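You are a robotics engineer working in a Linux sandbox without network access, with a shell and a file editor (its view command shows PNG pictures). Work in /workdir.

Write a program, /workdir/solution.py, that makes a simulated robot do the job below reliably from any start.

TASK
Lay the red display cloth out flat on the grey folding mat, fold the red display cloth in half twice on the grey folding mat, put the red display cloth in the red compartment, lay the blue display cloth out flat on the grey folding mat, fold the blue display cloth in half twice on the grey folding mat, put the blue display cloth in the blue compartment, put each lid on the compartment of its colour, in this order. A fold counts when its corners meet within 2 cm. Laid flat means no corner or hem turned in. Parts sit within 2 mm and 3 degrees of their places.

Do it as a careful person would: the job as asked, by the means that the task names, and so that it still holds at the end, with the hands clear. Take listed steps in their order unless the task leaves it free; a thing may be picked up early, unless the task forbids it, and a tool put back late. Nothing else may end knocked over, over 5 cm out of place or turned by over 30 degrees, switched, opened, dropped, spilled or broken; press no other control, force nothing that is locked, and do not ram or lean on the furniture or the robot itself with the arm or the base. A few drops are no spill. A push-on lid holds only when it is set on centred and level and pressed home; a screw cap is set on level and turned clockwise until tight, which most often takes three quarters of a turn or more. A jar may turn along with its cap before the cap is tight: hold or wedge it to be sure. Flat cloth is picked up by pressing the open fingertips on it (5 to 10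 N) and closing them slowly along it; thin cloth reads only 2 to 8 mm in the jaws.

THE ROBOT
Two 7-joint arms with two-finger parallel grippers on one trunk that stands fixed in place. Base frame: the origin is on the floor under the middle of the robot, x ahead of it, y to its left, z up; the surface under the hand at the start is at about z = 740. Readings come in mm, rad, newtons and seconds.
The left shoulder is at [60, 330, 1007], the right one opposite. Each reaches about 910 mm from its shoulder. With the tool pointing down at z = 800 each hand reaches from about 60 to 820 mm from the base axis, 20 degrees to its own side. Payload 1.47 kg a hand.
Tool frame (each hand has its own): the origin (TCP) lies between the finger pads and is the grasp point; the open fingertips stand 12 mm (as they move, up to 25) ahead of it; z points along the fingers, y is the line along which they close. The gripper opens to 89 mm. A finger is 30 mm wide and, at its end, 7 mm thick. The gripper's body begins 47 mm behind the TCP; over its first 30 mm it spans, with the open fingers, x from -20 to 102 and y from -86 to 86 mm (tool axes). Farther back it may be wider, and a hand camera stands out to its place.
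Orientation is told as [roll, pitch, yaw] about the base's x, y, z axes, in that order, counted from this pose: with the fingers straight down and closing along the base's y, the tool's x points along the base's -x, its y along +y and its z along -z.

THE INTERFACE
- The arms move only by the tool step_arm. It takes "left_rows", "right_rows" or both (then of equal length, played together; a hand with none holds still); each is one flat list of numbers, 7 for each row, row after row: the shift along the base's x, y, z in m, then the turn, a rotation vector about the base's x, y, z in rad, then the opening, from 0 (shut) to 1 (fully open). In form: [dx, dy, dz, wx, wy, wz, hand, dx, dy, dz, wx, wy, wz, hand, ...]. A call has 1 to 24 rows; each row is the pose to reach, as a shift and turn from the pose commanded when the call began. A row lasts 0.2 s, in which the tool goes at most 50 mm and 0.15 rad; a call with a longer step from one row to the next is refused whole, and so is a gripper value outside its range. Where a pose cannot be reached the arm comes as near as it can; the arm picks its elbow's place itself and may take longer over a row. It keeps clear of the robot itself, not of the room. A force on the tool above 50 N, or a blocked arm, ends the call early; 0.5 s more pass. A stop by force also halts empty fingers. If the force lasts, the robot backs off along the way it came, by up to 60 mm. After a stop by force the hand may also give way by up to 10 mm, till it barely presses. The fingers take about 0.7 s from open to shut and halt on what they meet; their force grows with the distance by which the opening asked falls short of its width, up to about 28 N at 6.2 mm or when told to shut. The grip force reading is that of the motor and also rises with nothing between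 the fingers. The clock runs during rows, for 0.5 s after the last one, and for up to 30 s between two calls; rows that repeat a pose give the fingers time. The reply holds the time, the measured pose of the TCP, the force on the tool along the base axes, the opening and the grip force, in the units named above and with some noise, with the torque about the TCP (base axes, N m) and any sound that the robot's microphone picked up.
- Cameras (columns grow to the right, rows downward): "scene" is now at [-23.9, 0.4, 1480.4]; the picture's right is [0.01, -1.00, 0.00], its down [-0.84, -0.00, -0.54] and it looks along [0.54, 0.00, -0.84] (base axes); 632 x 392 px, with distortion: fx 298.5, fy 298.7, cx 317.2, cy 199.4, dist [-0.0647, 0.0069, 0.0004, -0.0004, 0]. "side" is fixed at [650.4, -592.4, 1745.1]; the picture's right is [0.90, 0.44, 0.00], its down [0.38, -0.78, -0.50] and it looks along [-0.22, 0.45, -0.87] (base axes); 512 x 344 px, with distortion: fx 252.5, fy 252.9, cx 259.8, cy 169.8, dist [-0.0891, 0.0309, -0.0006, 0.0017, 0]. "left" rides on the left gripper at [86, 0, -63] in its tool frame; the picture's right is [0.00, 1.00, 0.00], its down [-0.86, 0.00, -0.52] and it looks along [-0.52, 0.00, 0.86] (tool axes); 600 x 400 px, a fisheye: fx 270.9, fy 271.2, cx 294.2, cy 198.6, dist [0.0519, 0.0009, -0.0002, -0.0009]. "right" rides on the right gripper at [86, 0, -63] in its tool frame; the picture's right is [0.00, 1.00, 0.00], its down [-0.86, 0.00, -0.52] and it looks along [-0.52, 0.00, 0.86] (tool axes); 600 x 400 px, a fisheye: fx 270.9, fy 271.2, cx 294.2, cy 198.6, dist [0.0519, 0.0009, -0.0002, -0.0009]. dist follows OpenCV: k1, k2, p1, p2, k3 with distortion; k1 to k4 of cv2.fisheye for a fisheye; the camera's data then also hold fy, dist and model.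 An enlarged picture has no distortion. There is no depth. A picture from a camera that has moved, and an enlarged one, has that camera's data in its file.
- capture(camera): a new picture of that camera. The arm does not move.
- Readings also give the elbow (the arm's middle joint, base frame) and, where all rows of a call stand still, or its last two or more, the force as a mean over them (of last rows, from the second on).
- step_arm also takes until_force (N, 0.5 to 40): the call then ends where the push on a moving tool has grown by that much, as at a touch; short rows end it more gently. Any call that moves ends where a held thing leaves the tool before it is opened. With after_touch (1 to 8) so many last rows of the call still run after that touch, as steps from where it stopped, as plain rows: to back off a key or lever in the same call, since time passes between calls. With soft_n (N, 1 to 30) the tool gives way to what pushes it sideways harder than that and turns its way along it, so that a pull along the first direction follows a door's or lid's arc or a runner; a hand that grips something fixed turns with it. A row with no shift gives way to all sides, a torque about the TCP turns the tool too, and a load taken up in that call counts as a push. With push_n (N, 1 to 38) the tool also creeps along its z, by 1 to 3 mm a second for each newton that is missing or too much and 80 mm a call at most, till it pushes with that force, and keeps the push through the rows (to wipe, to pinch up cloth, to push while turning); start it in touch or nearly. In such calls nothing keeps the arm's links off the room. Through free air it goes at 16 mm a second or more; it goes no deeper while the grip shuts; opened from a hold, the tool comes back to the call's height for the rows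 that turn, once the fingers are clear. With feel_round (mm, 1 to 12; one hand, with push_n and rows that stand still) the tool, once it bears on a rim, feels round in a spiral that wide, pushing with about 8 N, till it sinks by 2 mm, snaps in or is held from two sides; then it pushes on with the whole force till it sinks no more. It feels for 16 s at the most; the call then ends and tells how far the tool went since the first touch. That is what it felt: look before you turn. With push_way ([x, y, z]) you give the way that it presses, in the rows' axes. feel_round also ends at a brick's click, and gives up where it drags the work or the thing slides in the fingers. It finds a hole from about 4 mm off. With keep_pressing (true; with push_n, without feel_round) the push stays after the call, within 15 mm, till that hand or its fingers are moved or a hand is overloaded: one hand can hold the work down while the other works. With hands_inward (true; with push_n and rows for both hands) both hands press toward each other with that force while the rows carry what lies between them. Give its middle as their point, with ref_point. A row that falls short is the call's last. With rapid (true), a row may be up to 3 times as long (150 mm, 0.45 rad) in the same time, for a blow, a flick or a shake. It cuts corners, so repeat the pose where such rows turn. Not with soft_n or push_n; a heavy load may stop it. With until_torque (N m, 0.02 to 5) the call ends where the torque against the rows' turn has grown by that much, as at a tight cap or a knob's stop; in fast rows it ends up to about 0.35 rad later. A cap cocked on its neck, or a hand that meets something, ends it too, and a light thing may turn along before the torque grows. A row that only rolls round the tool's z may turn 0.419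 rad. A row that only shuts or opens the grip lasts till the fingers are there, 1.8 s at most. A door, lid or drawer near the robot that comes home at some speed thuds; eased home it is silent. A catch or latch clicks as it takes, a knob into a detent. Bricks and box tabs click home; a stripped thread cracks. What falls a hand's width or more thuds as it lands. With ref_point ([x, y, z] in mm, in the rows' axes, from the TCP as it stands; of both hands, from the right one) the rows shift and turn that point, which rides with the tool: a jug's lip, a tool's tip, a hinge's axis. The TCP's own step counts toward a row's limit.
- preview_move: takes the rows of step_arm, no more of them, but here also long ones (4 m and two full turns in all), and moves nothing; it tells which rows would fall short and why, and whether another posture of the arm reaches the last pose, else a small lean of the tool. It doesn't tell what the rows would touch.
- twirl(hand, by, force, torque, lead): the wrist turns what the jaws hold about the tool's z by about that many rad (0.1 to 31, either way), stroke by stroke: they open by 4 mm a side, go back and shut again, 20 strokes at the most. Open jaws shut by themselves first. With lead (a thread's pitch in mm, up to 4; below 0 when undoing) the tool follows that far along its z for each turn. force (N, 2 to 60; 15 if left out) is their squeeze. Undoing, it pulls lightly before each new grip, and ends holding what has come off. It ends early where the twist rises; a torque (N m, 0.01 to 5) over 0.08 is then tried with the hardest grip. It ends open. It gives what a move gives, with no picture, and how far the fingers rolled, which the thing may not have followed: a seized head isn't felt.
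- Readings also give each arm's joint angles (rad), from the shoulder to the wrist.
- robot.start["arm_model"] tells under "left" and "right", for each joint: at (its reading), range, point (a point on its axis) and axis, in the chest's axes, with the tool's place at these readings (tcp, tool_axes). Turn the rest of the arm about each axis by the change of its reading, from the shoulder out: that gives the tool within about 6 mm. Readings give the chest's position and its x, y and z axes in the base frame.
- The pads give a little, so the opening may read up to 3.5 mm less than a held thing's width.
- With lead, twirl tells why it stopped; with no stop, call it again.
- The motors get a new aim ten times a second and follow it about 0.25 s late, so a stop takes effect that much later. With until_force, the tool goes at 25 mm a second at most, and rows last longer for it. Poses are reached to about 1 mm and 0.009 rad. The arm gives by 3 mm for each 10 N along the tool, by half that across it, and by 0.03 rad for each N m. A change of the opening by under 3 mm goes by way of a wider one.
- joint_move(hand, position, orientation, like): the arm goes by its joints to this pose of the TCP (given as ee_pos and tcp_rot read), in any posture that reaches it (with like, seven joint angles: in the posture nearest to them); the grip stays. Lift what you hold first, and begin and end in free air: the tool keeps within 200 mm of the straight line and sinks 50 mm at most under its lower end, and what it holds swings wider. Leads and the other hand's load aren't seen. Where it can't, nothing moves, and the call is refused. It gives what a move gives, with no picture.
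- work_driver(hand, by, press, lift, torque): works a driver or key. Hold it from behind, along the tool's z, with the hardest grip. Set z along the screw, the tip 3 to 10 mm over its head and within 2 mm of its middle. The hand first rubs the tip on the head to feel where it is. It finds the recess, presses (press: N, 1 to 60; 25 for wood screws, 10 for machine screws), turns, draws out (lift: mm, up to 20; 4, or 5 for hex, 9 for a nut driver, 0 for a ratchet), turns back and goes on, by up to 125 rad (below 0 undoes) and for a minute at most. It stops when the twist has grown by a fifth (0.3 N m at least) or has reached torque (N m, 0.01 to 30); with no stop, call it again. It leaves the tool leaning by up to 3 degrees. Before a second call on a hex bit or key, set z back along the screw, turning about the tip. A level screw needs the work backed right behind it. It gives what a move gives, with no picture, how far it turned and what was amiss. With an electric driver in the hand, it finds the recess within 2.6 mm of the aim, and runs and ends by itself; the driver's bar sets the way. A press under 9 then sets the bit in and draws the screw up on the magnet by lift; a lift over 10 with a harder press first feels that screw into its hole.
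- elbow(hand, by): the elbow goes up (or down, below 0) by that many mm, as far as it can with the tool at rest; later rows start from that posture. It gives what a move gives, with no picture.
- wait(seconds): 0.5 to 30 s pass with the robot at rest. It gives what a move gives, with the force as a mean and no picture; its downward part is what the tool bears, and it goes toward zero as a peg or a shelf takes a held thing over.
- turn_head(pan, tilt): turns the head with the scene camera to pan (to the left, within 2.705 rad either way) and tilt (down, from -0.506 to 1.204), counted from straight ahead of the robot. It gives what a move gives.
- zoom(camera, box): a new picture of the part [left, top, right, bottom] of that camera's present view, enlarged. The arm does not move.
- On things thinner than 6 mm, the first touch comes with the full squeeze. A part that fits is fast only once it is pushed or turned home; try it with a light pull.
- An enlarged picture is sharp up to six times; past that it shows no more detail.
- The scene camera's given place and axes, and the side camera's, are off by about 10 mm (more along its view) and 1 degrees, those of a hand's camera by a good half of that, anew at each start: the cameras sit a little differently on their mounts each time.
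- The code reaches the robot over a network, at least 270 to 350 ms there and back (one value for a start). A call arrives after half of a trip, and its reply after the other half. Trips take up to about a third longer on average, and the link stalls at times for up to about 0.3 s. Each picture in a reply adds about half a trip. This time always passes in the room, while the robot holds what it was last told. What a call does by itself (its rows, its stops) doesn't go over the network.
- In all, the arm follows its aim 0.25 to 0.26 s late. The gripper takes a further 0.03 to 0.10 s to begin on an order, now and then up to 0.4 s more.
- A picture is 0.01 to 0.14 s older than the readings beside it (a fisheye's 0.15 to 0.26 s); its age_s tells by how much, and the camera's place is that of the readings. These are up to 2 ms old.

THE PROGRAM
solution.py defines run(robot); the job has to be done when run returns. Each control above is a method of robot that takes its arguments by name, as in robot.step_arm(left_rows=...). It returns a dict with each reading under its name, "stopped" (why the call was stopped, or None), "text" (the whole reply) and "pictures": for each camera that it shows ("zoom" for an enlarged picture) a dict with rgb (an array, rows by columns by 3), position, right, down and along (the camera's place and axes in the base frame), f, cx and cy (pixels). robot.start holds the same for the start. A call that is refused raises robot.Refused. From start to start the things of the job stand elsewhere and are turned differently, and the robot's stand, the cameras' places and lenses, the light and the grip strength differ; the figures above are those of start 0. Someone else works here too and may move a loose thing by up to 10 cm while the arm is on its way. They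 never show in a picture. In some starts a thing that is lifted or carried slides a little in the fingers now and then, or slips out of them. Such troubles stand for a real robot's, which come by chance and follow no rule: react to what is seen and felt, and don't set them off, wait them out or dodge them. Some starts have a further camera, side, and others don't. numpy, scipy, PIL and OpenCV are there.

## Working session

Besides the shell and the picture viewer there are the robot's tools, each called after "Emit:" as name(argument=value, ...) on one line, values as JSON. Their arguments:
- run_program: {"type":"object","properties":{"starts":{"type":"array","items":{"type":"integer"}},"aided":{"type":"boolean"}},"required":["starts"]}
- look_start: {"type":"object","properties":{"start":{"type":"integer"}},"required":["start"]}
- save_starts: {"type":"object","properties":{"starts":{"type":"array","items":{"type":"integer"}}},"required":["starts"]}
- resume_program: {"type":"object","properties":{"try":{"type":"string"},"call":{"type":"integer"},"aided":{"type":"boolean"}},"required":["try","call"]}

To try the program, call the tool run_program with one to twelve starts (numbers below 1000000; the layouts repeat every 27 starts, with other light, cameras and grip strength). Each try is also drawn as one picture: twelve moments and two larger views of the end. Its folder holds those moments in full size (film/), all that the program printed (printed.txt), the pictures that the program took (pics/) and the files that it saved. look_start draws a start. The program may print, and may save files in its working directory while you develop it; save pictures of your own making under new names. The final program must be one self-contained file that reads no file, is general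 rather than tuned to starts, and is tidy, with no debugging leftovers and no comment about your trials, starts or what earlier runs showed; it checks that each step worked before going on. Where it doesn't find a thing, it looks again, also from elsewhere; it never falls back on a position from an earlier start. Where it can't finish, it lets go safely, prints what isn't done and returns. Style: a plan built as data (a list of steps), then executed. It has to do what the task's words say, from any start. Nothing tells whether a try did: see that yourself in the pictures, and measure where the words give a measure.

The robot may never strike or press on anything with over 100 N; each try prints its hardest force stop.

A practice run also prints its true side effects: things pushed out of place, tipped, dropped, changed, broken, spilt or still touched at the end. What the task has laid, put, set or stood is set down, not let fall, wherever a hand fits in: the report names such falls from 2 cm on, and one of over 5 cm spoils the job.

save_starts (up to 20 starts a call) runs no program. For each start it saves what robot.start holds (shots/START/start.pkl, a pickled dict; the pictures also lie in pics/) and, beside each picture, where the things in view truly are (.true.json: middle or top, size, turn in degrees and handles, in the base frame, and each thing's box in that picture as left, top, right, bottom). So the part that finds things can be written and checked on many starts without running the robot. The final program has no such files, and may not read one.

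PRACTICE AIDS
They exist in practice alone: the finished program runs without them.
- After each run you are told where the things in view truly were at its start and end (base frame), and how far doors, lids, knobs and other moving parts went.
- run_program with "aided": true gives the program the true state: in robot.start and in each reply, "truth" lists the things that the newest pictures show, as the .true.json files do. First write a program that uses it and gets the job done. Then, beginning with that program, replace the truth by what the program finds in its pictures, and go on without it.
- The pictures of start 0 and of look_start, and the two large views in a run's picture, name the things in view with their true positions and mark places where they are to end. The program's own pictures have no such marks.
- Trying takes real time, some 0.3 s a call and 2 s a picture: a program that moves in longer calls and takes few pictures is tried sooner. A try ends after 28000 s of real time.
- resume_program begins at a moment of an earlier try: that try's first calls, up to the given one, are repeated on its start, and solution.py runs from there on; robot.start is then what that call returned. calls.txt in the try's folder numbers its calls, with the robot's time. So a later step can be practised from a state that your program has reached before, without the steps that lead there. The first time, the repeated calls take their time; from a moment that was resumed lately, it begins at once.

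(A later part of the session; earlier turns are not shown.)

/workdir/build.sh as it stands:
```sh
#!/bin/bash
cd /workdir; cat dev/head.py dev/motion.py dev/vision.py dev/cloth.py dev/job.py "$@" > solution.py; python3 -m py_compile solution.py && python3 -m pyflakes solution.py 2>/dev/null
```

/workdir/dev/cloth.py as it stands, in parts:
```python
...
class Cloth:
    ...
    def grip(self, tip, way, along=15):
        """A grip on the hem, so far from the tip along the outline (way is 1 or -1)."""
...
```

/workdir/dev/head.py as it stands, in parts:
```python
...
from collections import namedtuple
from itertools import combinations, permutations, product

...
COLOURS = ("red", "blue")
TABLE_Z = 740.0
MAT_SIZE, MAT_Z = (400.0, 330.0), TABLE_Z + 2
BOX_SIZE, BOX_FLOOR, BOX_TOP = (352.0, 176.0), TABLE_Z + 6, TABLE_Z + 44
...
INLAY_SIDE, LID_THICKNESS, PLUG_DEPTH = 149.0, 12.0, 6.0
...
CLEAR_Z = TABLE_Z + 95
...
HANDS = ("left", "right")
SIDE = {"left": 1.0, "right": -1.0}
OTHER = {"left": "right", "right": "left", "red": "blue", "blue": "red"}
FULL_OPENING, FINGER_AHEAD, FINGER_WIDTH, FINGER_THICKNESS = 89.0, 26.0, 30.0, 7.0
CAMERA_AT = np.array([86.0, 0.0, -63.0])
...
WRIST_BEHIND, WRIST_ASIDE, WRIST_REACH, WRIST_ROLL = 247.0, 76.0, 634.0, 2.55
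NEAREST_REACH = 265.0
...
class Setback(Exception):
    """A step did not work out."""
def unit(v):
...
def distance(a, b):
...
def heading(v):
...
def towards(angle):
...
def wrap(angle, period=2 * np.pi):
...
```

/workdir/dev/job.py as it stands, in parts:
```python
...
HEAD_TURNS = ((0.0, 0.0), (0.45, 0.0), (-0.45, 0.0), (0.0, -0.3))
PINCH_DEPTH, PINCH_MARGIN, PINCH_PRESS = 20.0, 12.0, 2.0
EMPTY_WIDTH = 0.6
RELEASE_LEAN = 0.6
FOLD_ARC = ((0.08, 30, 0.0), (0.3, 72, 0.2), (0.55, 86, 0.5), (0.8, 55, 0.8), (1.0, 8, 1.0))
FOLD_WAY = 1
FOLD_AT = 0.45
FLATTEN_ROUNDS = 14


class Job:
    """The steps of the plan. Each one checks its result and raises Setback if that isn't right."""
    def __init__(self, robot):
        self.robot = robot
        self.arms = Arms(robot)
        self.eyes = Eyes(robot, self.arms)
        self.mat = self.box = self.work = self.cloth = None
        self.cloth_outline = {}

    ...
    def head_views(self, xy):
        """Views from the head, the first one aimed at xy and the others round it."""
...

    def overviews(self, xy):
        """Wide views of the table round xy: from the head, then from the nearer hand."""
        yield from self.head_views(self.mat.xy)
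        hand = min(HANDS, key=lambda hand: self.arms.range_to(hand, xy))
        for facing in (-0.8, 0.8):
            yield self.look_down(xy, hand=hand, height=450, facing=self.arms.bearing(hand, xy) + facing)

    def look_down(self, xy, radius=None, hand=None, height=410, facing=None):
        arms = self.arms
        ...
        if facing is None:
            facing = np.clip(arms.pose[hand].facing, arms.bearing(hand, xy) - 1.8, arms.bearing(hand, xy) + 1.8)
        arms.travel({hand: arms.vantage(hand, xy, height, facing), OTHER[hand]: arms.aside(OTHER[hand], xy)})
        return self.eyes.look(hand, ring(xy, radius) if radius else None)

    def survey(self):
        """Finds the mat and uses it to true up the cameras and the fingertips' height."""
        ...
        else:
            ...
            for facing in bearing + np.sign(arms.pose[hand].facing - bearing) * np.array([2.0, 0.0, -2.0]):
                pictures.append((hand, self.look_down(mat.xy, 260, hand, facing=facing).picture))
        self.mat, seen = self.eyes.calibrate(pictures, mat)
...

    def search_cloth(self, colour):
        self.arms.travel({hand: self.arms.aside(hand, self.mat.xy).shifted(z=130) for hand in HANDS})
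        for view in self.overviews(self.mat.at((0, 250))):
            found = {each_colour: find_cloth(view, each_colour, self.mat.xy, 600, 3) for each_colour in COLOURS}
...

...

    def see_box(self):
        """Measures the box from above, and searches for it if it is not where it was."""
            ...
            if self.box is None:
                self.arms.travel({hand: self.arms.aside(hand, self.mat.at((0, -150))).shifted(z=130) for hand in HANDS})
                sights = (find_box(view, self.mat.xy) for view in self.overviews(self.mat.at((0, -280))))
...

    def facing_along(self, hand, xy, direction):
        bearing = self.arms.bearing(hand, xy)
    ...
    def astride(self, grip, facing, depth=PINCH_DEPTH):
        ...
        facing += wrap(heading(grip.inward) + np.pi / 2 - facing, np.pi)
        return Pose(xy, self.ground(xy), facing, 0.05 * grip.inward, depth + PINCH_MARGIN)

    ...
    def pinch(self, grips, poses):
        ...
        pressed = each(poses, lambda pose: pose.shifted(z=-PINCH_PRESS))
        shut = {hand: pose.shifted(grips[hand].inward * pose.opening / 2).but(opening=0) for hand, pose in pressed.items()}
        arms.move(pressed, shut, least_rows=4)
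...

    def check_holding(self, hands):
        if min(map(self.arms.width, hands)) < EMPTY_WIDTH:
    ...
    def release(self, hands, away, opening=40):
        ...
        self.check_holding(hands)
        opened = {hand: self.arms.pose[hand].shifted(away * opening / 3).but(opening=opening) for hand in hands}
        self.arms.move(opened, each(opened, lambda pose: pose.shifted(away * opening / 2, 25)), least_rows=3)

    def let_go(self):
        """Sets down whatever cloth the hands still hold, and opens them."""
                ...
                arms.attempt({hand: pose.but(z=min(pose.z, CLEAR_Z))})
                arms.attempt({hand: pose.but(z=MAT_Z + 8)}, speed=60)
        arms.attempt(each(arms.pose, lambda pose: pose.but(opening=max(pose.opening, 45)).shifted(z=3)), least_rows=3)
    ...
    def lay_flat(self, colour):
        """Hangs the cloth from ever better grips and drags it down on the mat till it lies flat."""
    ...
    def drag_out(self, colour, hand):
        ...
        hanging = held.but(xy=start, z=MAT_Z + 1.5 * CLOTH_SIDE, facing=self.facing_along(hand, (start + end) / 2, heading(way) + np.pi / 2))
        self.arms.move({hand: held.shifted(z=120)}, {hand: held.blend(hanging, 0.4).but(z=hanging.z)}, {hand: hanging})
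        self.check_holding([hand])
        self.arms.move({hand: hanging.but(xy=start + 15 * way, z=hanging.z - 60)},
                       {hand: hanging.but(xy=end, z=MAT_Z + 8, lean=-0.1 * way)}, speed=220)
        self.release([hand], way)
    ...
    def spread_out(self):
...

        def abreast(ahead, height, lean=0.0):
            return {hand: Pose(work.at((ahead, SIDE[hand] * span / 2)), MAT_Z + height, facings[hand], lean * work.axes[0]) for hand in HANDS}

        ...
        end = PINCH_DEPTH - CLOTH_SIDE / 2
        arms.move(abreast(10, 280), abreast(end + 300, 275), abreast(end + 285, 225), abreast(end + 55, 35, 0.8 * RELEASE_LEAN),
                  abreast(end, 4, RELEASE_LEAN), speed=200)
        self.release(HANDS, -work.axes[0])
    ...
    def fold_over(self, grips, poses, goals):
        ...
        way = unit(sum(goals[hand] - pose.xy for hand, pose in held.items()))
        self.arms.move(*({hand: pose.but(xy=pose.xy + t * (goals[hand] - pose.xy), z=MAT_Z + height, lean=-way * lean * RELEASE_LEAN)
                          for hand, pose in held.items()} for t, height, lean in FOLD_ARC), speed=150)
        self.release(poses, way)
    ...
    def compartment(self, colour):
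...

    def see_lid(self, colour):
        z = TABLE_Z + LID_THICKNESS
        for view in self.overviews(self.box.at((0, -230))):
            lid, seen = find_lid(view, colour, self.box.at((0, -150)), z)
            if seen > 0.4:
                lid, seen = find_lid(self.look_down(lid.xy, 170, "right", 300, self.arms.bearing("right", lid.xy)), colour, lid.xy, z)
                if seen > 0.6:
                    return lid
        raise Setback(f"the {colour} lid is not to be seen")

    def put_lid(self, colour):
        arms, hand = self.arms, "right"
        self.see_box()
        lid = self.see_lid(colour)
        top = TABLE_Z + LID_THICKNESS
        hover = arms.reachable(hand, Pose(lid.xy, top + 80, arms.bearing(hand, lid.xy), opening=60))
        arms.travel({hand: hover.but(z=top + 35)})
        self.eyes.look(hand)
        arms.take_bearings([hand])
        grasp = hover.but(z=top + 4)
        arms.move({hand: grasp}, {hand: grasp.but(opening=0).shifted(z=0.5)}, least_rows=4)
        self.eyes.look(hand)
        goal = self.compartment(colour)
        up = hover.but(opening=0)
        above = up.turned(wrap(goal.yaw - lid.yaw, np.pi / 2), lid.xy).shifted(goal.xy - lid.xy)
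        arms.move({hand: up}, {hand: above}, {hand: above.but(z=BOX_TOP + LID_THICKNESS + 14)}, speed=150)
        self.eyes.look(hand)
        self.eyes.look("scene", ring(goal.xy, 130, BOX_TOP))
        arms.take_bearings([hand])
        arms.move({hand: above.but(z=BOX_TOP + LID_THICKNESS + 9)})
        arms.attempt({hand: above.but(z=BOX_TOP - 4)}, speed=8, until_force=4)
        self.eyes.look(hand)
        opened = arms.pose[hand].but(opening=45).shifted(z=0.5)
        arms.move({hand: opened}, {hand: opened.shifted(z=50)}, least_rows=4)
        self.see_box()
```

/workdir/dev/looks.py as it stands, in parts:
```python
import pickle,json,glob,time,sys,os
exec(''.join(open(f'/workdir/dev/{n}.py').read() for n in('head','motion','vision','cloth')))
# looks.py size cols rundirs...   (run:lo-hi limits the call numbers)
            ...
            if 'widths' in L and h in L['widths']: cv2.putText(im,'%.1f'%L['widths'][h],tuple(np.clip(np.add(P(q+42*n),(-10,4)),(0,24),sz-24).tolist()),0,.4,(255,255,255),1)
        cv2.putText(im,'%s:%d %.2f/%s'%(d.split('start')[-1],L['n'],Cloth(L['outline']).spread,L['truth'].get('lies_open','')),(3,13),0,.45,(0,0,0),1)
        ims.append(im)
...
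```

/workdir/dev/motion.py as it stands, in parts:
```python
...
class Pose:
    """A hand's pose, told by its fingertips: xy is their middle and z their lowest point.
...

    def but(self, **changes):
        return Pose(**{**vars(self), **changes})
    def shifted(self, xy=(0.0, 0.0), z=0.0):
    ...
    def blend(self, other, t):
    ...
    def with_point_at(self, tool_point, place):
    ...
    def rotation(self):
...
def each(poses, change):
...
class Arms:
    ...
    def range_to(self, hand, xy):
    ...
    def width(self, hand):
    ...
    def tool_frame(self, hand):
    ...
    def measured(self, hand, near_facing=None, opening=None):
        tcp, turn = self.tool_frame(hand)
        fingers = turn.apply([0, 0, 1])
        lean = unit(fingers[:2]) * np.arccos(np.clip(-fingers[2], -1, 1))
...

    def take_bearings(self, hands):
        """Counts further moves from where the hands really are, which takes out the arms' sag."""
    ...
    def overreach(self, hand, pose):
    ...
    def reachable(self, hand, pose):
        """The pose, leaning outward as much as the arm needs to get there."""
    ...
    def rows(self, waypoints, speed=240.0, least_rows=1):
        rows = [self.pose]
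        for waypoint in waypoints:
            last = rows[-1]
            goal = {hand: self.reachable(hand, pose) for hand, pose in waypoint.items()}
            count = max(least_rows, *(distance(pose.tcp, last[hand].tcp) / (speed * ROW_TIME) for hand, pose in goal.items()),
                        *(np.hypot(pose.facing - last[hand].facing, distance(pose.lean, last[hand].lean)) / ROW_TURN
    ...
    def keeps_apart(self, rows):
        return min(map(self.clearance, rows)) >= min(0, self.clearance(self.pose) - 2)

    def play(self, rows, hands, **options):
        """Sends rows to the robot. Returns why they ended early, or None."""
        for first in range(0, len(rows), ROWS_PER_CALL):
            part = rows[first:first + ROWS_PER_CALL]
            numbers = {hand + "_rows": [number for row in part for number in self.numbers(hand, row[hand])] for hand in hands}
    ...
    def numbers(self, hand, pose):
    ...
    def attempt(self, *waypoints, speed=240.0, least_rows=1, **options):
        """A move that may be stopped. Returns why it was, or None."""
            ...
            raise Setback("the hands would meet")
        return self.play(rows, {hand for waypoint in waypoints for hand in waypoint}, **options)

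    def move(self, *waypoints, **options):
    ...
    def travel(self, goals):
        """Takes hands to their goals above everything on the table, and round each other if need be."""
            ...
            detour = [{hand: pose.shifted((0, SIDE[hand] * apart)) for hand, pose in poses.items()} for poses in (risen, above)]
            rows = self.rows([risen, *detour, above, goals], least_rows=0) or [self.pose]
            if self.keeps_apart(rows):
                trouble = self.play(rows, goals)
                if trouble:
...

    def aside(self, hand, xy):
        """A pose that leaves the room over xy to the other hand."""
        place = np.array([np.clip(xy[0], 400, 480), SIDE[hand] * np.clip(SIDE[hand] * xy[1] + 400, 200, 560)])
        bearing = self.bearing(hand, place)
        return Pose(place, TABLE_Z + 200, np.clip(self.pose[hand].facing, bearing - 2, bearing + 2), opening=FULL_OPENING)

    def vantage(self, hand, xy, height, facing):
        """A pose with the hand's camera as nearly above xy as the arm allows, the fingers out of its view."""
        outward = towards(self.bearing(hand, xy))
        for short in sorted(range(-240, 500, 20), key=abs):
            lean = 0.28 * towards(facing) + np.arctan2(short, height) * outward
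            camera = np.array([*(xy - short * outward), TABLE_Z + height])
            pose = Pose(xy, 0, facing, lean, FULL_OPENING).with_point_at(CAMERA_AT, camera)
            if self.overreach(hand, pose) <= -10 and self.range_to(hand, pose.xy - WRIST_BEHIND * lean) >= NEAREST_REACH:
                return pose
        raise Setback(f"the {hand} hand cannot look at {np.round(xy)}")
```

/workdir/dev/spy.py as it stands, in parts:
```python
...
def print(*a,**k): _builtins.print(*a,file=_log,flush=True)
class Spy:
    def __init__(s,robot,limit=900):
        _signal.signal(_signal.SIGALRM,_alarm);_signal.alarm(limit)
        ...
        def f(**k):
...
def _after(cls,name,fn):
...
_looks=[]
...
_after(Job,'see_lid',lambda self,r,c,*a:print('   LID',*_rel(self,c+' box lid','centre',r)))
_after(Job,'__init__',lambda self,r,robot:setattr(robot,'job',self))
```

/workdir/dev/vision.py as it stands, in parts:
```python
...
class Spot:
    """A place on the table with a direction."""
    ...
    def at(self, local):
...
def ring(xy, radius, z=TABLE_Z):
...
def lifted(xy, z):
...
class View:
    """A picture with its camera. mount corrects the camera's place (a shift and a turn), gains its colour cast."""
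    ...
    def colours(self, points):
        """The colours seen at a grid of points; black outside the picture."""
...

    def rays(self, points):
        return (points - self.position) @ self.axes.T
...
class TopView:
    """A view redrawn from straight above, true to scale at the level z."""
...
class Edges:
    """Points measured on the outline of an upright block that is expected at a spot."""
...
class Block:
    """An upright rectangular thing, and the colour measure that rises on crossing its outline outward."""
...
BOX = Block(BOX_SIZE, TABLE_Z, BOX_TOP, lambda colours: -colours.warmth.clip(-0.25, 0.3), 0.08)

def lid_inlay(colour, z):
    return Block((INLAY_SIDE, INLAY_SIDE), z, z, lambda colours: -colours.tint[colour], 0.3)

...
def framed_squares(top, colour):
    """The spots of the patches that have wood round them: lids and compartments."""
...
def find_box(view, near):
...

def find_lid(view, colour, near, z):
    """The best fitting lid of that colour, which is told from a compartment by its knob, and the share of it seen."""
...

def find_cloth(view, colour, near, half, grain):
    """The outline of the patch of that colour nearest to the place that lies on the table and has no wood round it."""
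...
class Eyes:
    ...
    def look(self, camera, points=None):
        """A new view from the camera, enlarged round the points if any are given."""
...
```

```bash
cd /workdir; cat > dev/ed.py <<'EOF'
def sub(path,*pairs):
    path='/workdir/dev/'+path+'.py';s=open(path).read()
    for a,b in zip(pairs[::2],pairs[1::2]):
        if isinstance(a,tuple):
            assert s.count(a[0])==1,(s.count(a[0]),a[0]);i=s.index(a[0]);j=s.index(a[1],i+1) if a[1] else len(s);s=s[:i]+b+s[j:]
        else:
            assert s.count(a)==1,(s.count(a),a);s=s.replace(a,b)
    open(path,'w').write(s)
EOF
cd dev; python3 - <<'EOF'
from ed import sub
sub('motion',
'''    def but(self''','''    @staticmethod
    def of_tool(tcp, turn, near_facing, opening):
        fingers = turn.apply([0, 0, 1])
        lean = unit(fingers[:2]) * np.arccos(np.clip(-fingers[2], -1, 1))
        facing = heading((Rotation.from_rotvec([-lean[1], lean[0], 0]) * turn).apply([1, 0, 0]))
        return Pose((0, 0), 0, near_facing + wrap(facing - near_facing), lean, opening).with_point_at(np.zeros(3), tcp)

    def but(self''',
('''        tcp, turn = self.tool_frame(hand)
        fingers''','''    def take_bearings'''),'''        near_facing = self.pose[hand].facing if near_facing is None else near_facing
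        pose = Pose.of_tool(*self.tool_frame(hand), near_facing, self.width(hand) if opening is None else opening)
        return pose.shifted(z=-self.height_error[hand])

''',
('''    def aside(''',None),'''    def aside(self, hand, xy):
        """A pose that leaves the room over xy to the other hand. What the hand holds stays level in it."""
        pose = self.pose[hand]
        place = np.array([np.clip(xy[0], 400, 480), SIDE[hand] * np.clip(SIDE[hand] * xy[1] + 400, 200, 680)])
        if pose.opening == 0:
            return pose.but(xy=place, z=TABLE_Z + 200)
        bearing = self.bearing(hand, place)
        return Pose(place, TABLE_Z + 200, np.clip(pose.facing, bearing - 2, bearing + 2), opening=FULL_OPENING)

    def vantage(self, hand, xy, height, facing, offset=(0.0, 0.0)):
        """A pose with the camera aimed at xy from as nearly above xy + offset as the arm allows, clear of the fingers."""
        outward = towards(self.bearing(hand, xy))
        for short in sorted(range(-240, 500, 20), key=abs):
            slant = short * outward - offset
            lean = 0.28 * towards(facing) + unit(slant) * np.arctan2(np.linalg.norm(slant), height)
            pose = Pose(xy, 0, facing, lean, FULL_OPENING).with_point_at(CAMERA_AT, lifted(xy - slant, TABLE_Z + height))
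            if self.overreach(hand, pose) <= -10 and self.range_to(hand, pose.xy - WRIST_BEHIND * lean) >= NEAREST_REACH:
                return pose
        raise Setback(f"the {hand} hand cannot look at {np.round(xy)}")
''')
sub('vision',
'''    def rays(self''','''    def relative_to(self, middle, turn):
        """The same view, told in the frame of a thing that stands at the middle with that turn."""
        view = copy(self)
        view.position, view.axes = turn.inv().apply(self.position - middle), turn.inv().apply(self.axes)
        return view

    def rays(self''',
('''def find_lid(''','''def find_cloth'''),'''class Lid:
    """A lid in space: the middle of its top and its turn."""

    def __init__(self, colour, middle, turn, seen=0.0):
        self.colour, self.middle, self.turn, self.seen = colour, middle, turn, seen
        self.xy, self.z, self.yaw = middle[:2], middle[2], heading(turn.apply([1, 0, 0]))
        self.tilt = np.arccos(min(turn.apply([0, 0, 1])[2], 1.0))

    @staticmethod
    def level(colour, spot, z):
        return Lid(colour, lifted(spot.xy, z), Rotation.from_euler("z", spot.yaw))

    def moved(self, shift, turn):
        return Lid(self.colour, self.middle + shift, turn * self.turn, self.seen)

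    def fit(self, view, reaches=(12, 7, 4, 3)):
        """The lid as the view shows it, going by the edge of its coloured inlay."""
        lid, origin = self, Spot(0, 0, 0)

        def misses(change):
            return edges.misses(origin, view.relative_to(lid.middle + change[:3], Rotation.from_rotvec(change[3:]) * lid.turn))

        for reach in reaches:
            edges = Edges(view.relative_to(lid.middle, lid.turn), origin, lid_inlay(self.colour), reach)
            if len(edges.z) < 12:
                return Lid(self.colour, self.middle, self.turn)
            spread = np.repeat([30.0, 0.3], 3)
            change = least_squares(lambda v: np.r_[misses(v), v / spread], np.zeros(6),
                                   loss="cauchy", f_scale=reach / 5, x_scale=spread, max_nfev=30).x
            seen = np.sum(np.abs(misses(change)) < 1.5) / edges.tried
            lid = Lid(self.colour, lid.middle + change[:3], Rotation.from_rotvec(change[3:]) * lid.turn, seen)
        return lid


def find_lid(view, colour, near, z):
    """The lid of that colour, which is told from a compartment by its knob, or None."""
    lids = []
    for spot in framed_squares(TopView(view, near, 450, z, 2), colour):
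        lid = Lid.level(colour, spot, z).fit(view)
        knob = view.colours(ring(lid.xy, 4, lid.z + 10)[None])
        if lid.seen > 0.5 and knob.shows[colour].mean() < 0.5:
            lids.append(lid)
    return max(lids, key=lambda lid: lid.seen, default=None)


''',
'''def lid_inlay(colour, z):
    return Block((INLAY_SIDE, INLAY_SIDE), z, z,''','''def lid_inlay(colour):
    return Block((INLAY_SIDE, INLAY_SIDE), 0, 0,''')
sub('head','from itertools','from copy import copy\nfrom itertools')
sub('job',
'''PINCH_DEPTH, PINCH_MARGIN, PINCH_PRESS = 20.0, 12.0, 2.0
''','''PINCH_DEPTH, PINCH_MARGIN, PINCH_MEET, PINCH_TILT, PINCH_PRESS = 24.0, 6.0, 0.0, 0.05, 2.0
PINCH_OPTIONS = {}
RELEASE = 0
''',
'RELEASE_LEAN = 0.6\n','',
'FOLD_ARC = ((0.08, 30, 0.0), (0.3, 72, 0.2), (0.55, 86, 0.5), (0.8, 55, 0.8), (1.0, 8, 1.0))','FOLD_ARC = ((0.08, 30), (0.3, 72), (0.55, 86), (0.8, 55), (1.0, 8))',
'''        self.mat = self.box = self.work = self.cloth = None
''','''        self.mat = self.box = self.work = self.cloth = self.lid_taken_at = None
''',
'height=410, facing=None):','height=410, facing=None, offset=(0.0, 0.0)):',
'arms.vantage(hand, xy, height, facing)','arms.vantage(hand, xy, height, facing, offset)',
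'''self.look_down(mat.xy, 260, hand, facing=facing).picture''','''self.look_down(mat.xy, 260, hand, 390, facing, 150 * towards(facing)).picture''',
'''    def see_box(self):''','''    def see_box(self, hand="right"):''',
('''                self.arms.travel({hand: self.arms.aside(hand, self.mat.at((0, -150)))''','''    def facing_along'''),'''                self.clear_view(self.mat.at((0, -200)))
                sights = (find_box(view, self.mat.xy) for view in self.overviews(self.mat.at((0, -280)), hand))
                self.box = next((box for box, seen in sights if seen > 0.55), None)
            if self.box:
                view = self.look_down(self.box.xy, 230, hand, 380, self.facing_along(hand, self.box.xy, self.box.yaw + np.pi / 2))
                box, seen = BOX.fit(view, self.box)
                self.box = box if seen > 0.65 else None
            if self.box:
                return view
        raise Setback("the box is not to be seen")

    def box_stands(self):
        """Whether the head still sees the box where it was measured."""
        box, seen = BOX.fit(self.eyes.look("scene", ring(self.box.xy, 230)), self.box, (10, 4))
        return seen > 0.3 and distance(box.xy, self.box.xy) < 5 and abs(box.yaw - self.box.yaw) < 0.03

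    def clear_view(self, xy):
        self.arms.travel({hand: self.arms.aside(hand, xy).shifted(z=130) for hand in HANDS})

''',
'''    def overviews(self, xy):
        """Wide views of the table round xy: from the head, then from the nearer hand."""
        yield from self.head_views(self.mat.xy)
        hand = min(HANDS, key=lambda hand: self.arms.range_to(hand, xy))
''','''    def overviews(self, xy, hand):
        """Wide views of the table round xy: from the head, from the hand, then from the head again as it turns."""
        from_head = self.head_views(self.mat.xy)
        yield next(from_head)
''',
'''facing=self.arms.bearing(hand, xy) + facing)
''','''facing=self.arms.bearing(hand, xy) + facing)
        yield from from_head
''',
'''        self.arms.travel({hand: self.arms.aside(hand, self.mat.xy).shifted(z=130) for hand in HANDS})
        for view in self.overviews(self.mat.at((0, 250))):''','''        self.clear_view(self.mat.xy)
        for view in self.overviews(self.mat.at((0, 250)), "left"):''',
'0.05 * grip.inward','PINCH_TILT * grip.inward',
('''        shut = {hand: pose.shifted(grips''','''    def check_holding'''),'''        met = {hand: pose.shifted(grips[hand].inward * pose.opening * (PINCH_MEET - 0.5)).but(opening=3.3) for hand, pose in pressed.items()}
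        shut = each(met, lambda pose: pose.but(opening=0).shifted(z=1))
        rows = [(pressed, 4), (met, 7), (each(met, lambda pose: pose.shifted(z=0.5)), 2), (shut, 2)]
        if PINCH_OPTIONS:
            arms.move(*rows[:1])
            rows = rows[1:]
        arms.move(*rows, **PINCH_OPTIONS)
        arms.move({hand: pose.shifted(grips[hand].inward * 6, 22) for hand, pose in shut.items()}, speed=80)
        self.check_holding(poses)

''',
('''        opened = {hand: self.arms.pose[hand].shifted(away''','''    def let_go'''),'''        down = {hand: self.arms.pose[hand] for hand in hands}
        if RELEASE == 0:
            opened = each(down, lambda pose: pose.shifted(away * opening / 2).but(opening=opening))
            swept = each(opened, lambda pose: pose.shifted(away * 28))
        else:
            opened = each(down, lambda pose: pose.shifted(z=-3).but(opening=12))
            swept = each(opened, lambda pose: pose.shifted(away * 10).but(opening=48))
        self.arms.move((opened, 3), (swept, 3), each(swept, lambda pose: pose.shifted(away * 5, 30)))

''',
'''        self.arms.move({hand: held.shifted(z=120)}, {hand: held.blend(hanging, 0.4).but(z=hanging.z)}, {hand: hanging})
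''','''        self.arms.move({hand: held.shifted(z=120)},
                       {hand: held.blend(hanging, 0.4).but(z=hanging.z), OTHER[hand]: self.arms.aside(OTHER[hand], end)},
                       {hand: hanging})
''',
'z=MAT_Z + 8, lean=-0.1 * way)}','z=MAT_Z + 8)}',
'def abreast(ahead, height, lean=0.0):','def abreast(ahead, height):',
', facings[hand], lean * work.axes[0])',', facings[hand])',
'''abreast(end + 55, 35, 0.8 * RELEASE_LEAN),
                  abreast(end, 4, RELEASE_LEAN), speed=200)''','''abreast(end + 55, 35), abreast(end, 4), speed=200)''',
''', z=MAT_Z + height, lean=-way * lean * RELEASE_LEAN)
                          for hand, pose in held.items()} for t, height, lean in FOLD_ARC)''',''', z=MAT_Z + height, lean=(0, 0))
                          for hand, pose in held.items()} for t, height in FOLD_ARC)''',
('''    def see_lid(''',None),'''    def see_lid(self, colour):
        for view in self.overviews(self.box.at((0, -200)), "right"):
            lid = find_lid(view, colour, self.box.at((0, -150)), TABLE_Z + LID_THICKNESS)
            if lid:
                view = self.look_down(lid.xy, 190, "right", 300, self.arms.bearing("right", lid.xy))
                lid = find_lid(view, colour, lid.xy, np.clip(lid.z, TABLE_Z + LID_THICKNESS, BOX_TOP))
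            if lid:
                return lid
        raise Setback(f"the {colour} lid is not to be seen")

    def take_lid(self, lid):
        """Grips the lid by its knob, after a last look that it is still there, and lifts it. Returns it as lifted."""
        arms, hand = self.arms, "right"
        high = arms.reachable(hand, Pose(lid.xy, CLEAR_Z + 10, arms.bearing(hand, lid.xy), opening=60))
        arms.travel({hand: high.but(z=lid.z + 35)})
        close = lid.fit(self.eyes.look(hand))
        if close.seen < 0.4 or distance(close.middle, lid.middle) > 12:
            raise Setback(f"the {lid.colour} lid has moved")
        arms.take_bearings([hand])
        grasp = high.but(xy=close.xy, z=close.z + 2.5 + 30 * close.tilt, opening=45)
        self.lid_taken_at = grasp.but(opening=0)
        arms.move(({hand: grasp}, 4), ({hand: grasp.but(opening=18).shifted(z=0.4)}, 4), {hand: self.lid_taken_at})
        if arms.width(hand) < 12:
            raise Setback(f"the {lid.colour} lid's knob was missed")
        return self.carry_lid(close, close.moved((0, 0, 12), Rotation.identity()), speed=40)

    def carry_lid(self, lid, *goals, **options):
        """Moves the hand so that the lid in it goes through the goals. Returns where the lid then should be."""
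        arms, hand = self.arms, "right"
        arms.take_bearings([hand])
        start, waypoints = arms.pose[hand], []
        for goal in goals:
            turn = goal.turn * lid.turn.inv()
            waypoints.append({hand: Pose.of_tool(goal.middle + turn.apply(start.tcp - lid.middle), turn * start.rotation, start.facing, 0)})
        trouble = arms.attempt(*waypoints, **options)
        if arms.width(hand) < 12 or (trouble and "until_force" not in options):
            raise Setback(f"the {lid.colour} lid was not carried: {trouble}")
        end = arms.measured(hand)
        turn = end.rotation * start.rotation.inv()
        return lid.moved(end.tcp + turn.apply(lid.middle - start.tcp) - lid.middle, turn)

    def seat_lid(self, lid):
        """Lines the held lid up just over its compartment and presses it home."""
        def over_seat(height, nudge=(0, 0)):
            yaw = lid.yaw + wrap(self.box.yaw - lid.yaw, np.pi / 2)
            return Lid.level(lid.colour, Spot(*self.compartment(lid.colour).at(nudge), yaw), SEATED_Z + height)

        for nudge in LID_NUDGES:
            lid = self.carry_lid(lid, lid.moved((0, 0, SEATED_Z + 45 - lid.z), Rotation.identity()), over_seat(45), speed=130)
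            if not self.box_stands():
                back = dict(self.arms.pose)
                self.see_box("left")
                self.arms.travel(back)
                lid = self.carry_lid(lid.fit(self.eyes.look("right")), over_seat(45), speed=130)
            goal = over_seat(PLUG_DEPTH + 3, nudge)
            for _ in range(5):
                lid = lid.fit(self.eyes.look("right"))
                if distance(lid.xy, goal.xy) < 0.5 and abs(lid.z - goal.z) < 2 and (goal.turn * lid.turn.inv()).magnitude() < 0.012:
                    break
                lid = self.carry_lid(lid, goal, speed=40)
            lid = self.carry_lid(lid, over_seat(-6, nudge), speed=8, until_force=8).fit(self.eyes.look("right"))
            if lid.z < SEATED_Z + 2 and lid.tilt < 0.02:
                return
        raise Setback(f"the {lid.colour} lid does not go home")

    def lid_is_on(self, colour, view):
        seat = Lid.level(colour, self.compartment(colour), SEATED_Z)
        lid = seat.fit(view)
        return lid.seen > 0.7 and distance(lid.xy, seat.xy) < 1.9 and abs(lid.z - seat.z) < 2.5 and abs(wrap(lid.yaw - seat.yaw)) < 0.04

    def put_lid(self, colour):
        if self.lid_is_on(colour, self.see_box()):
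            return
        self.seat_lid(self.take_lid(self.see_lid(colour)))
        opened = self.arms.pose["right"].but(opening=45).shifted(z=0.5)
        self.arms.move(({"right": opened}, 4), ({"right": opened.shifted(z=40)}, 3))
        self.lid_taken_at = None
        if not self.lid_is_on(colour, self.see_box()):
            raise Setback(f"the {colour} lid does not sit right")
''',
'FLATTEN_ROUNDS = 14\n','FLATTEN_ROUNDS = 14\nSEATED_Z = BOX_TOP + LID_THICKNESS - PLUG_DEPTH\nLID_NUDGES = ((0, 0), (0, 0), (1, 1), (-1, -1), (1, -1), (-1, 1))\n')
sub('motion','''        for waypoint in waypoints:
            last = rows[-1]
''','''        for waypoint in waypoints:
            waypoint, fewest = waypoint if isinstance(waypoint, tuple) else (waypoint, least_rows)
            last = rows[-1]
''','count = max(least_rows, ','count = max(fewest, ',
'{hand for waypoint in waypoints for hand in waypoint}, **options)','**options)',
'def play(self, rows, hands, **options):','def play(self, rows, **options):',
'self.play(rows, goals)','self.play(rows)',
'''or None."""
        for first''','''or None."""
        hands = [hand for hand in HANDS if any(row[hand] is not self.pose[hand] for row in rows)]
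        for first''',
''', least_rows=0) or [self.pose]''',', least_rows=0)',
'min(map(self.clearance, rows)) >=','min(map(self.clearance, rows), default=0) >=')
sub('spy','''_after(Job,'__init__\'''','''def _lf(self,r,*a):
    t=_spy[0].truth.get(self.colour+' box lid')
    if _sys._getframe(2).f_code.co_name!='find_lid': print('   LIDFIT',r.middle.round(1),'tilt %.1f seen %.2f'%(np.degrees(r.tilt),r.seen),t and ('err',(r.middle-t['centre']+[0,0,4]).round(1),round(float(np.degrees(wrap(r.yaw-np.radians(t['yaw']),np.pi/2))),1),t['tilt']))
_spy=[]
_after(Lid,'fit',_lf)
_after(Job,'__init__',lambda self,r,robot:_spy.append(robot))
_after(Block,'fit',lambda self,r,v,s,*a:_sys._getframe(2).f_code.co_name in('box_stands','see_box') and print('   BOXFIT',(r[0].numbers()-s.numbers()).round(2),round(r[1],2)))
_after(Job,'__init__\'''')
EOF
cat > exp4.py <<'EOF'
VARS={'A':(20,10,1.,.10,{}),'B':(24,6,0.,.05,{}),'C':(34,6,.3,.05,{}),'D':(40,-7,.5,0.,{}),'E':(30,8,1.,.08,{}),'F':(40,-7,.5,0.,{'push_n':7})}
def run(robot):
    global FLATTEN_ROUNDS
    r=Spy(robot,780);j=Job(r);FLATTEN_ROUNDS=30;rng=np.random.default_rng(r.id)
    def pick(self,*a):
        global PINCH_DEPTH,PINCH_MARGIN,PINCH_MEET,PINCH_TILT,PINCH_OPTIONS,RELEASE
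        v=rng.choice(list(VARS));PINCH_DEPTH,PINCH_MARGIN,PINCH_MEET,PINCH_TILT,PINCH_OPTIONS=VARS[v];RELEASE=int(rng.integers(2));_looks[-1]['variant']=v+str(RELEASE);print('   VARIANT',v,RELEASE)
    _after(Job,'see_cloth',pick)
    def peek(self,res,grips,poses):
        for h in grips: r.zoom(camera=h,box=[234,190,354,310]);_looks[-1].setdefault('peek',{})[h]=r.n
    _after(Job,'pinch',peek)
    Job.on_mat=lambda *a:False
    try:
        j.survey()
        for k in range(5):
            try:
                if r.id in (0,2,16):
                    for c in COLOURS:
                        j.put_lid(c);print('   RESULT',r.truth[c+' box lid'],r.truth['cloth box'])
                    break
                else: j.lay_flat('red')
            except Setback: print(_tb.format_exc());j.let_go()
    except BaseException: print(_tb.format_exc())
EOF
sed -i "s/'%s:%d %.2f\/%s'%(d.split('start')\[-1\],L\['n'\],Cloth(L\['outline'\]).spread,L\['truth'\].get('lies_open',''))/'%s:%d %.2f\/%s %s'%(d.split('start')[-1],L['n'],Cloth(L['outline']).spread,L['truth'].get('lies_open',''),L.get('variant',''))/" looks.py
cd ..; ./build.sh dev/spy.py dev/exp4.py
cat > dev/t4.py <<'EOF'
import pickle,json,glob,time,sys,os
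exec(''.join(open(f'/workdir/dev/{n}.py').read() for n in('head','motion','vision','cloth')))
def load(f):
    o=pickle.load(open(f,'rb'));p=o['pic'];p['rgb']=np.ascontiguousarray(cv2.imread(f[:-3]+'png')[:,:,::-1]);return o,View(p,o['mount'],o['gains'])
np.set_printoptions(precision=2,suppress=True)
if __name__=='__main__':
  for n in (44,46,48,50,52,56,59):
    o,v=load('/workdir/runs/007_start0/p%03d.pkl'%n);t=[x for x in o['truth'] if x['name']=='blue box lid'][0]
    L=Lid.level('blue',Spot(t['centre'][0]+3,t['centre'][1]-4,np.radians(t['yaw']+2)),t['centre'][2]-4);t0=time.time();f=L.fit(v);g=find_lid(v,'blue',L.xy,752)
    print(n,f.middle-t['centre']+[0,0,4],np.degrees(f.tilt),f.seen,g and g.middle-f.middle,time.time()-t0)
EOF
python3 dev/t4.py
```

```text
44 [  4.17  -8.67 -12.58] 0.2356977491449385 1.0 [-0.  0.  0.] 0.12491774559020996
46 [-0.91 -0.67 -1.01] 0.09927472216063792 1.0 [-0. -0.  0.] 0.0814516544342041
48 [-0.58 -0.79 -0.93] 0.3043821966008153 0.8958333333333334 [-0.  0.  0.] 0.07873654365539551
50 [-0.63 -0.41 -0.82] 0.17103318237175577 0.875 [-0. -0. -0.] 0.07829904556274414
52 [-1.11 -0.9  -1.01] 0.3806764948941546 0.875 None 0.0540921688079834
56 [-0.36  0.01 -0.67] 0.20856562338124573 0.875 None 0.060683250427246094
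59 [-0.71 -0.36 -1.91] 0.1705478038233279 1.0 [ 0.  0. -0.] 0.08234214782714844
```

```bash
cd /workdir/dev; python3 - <<'EOF'
from ed import sub
sub('job','''        return lid.seen > 0.7 and distance(lid.xy, seat.xy) < 1.9 and abs(lid.z - seat.z) < 2.5 and abs(wrap(lid.yaw - seat.yaw)) < 0.04
''','''        return (lid.seen > 0.7 and distance(lid.xy, seat.xy) < 1.9 and -6 < lid.z - seat.z < 2
                and (lid.turn * seat.turn.inv()).magnitude() < 0.025)
''')
EOF
cd ..; ./build.sh dev/spy.py dev/exp4.py
```

```text
(no output)
```

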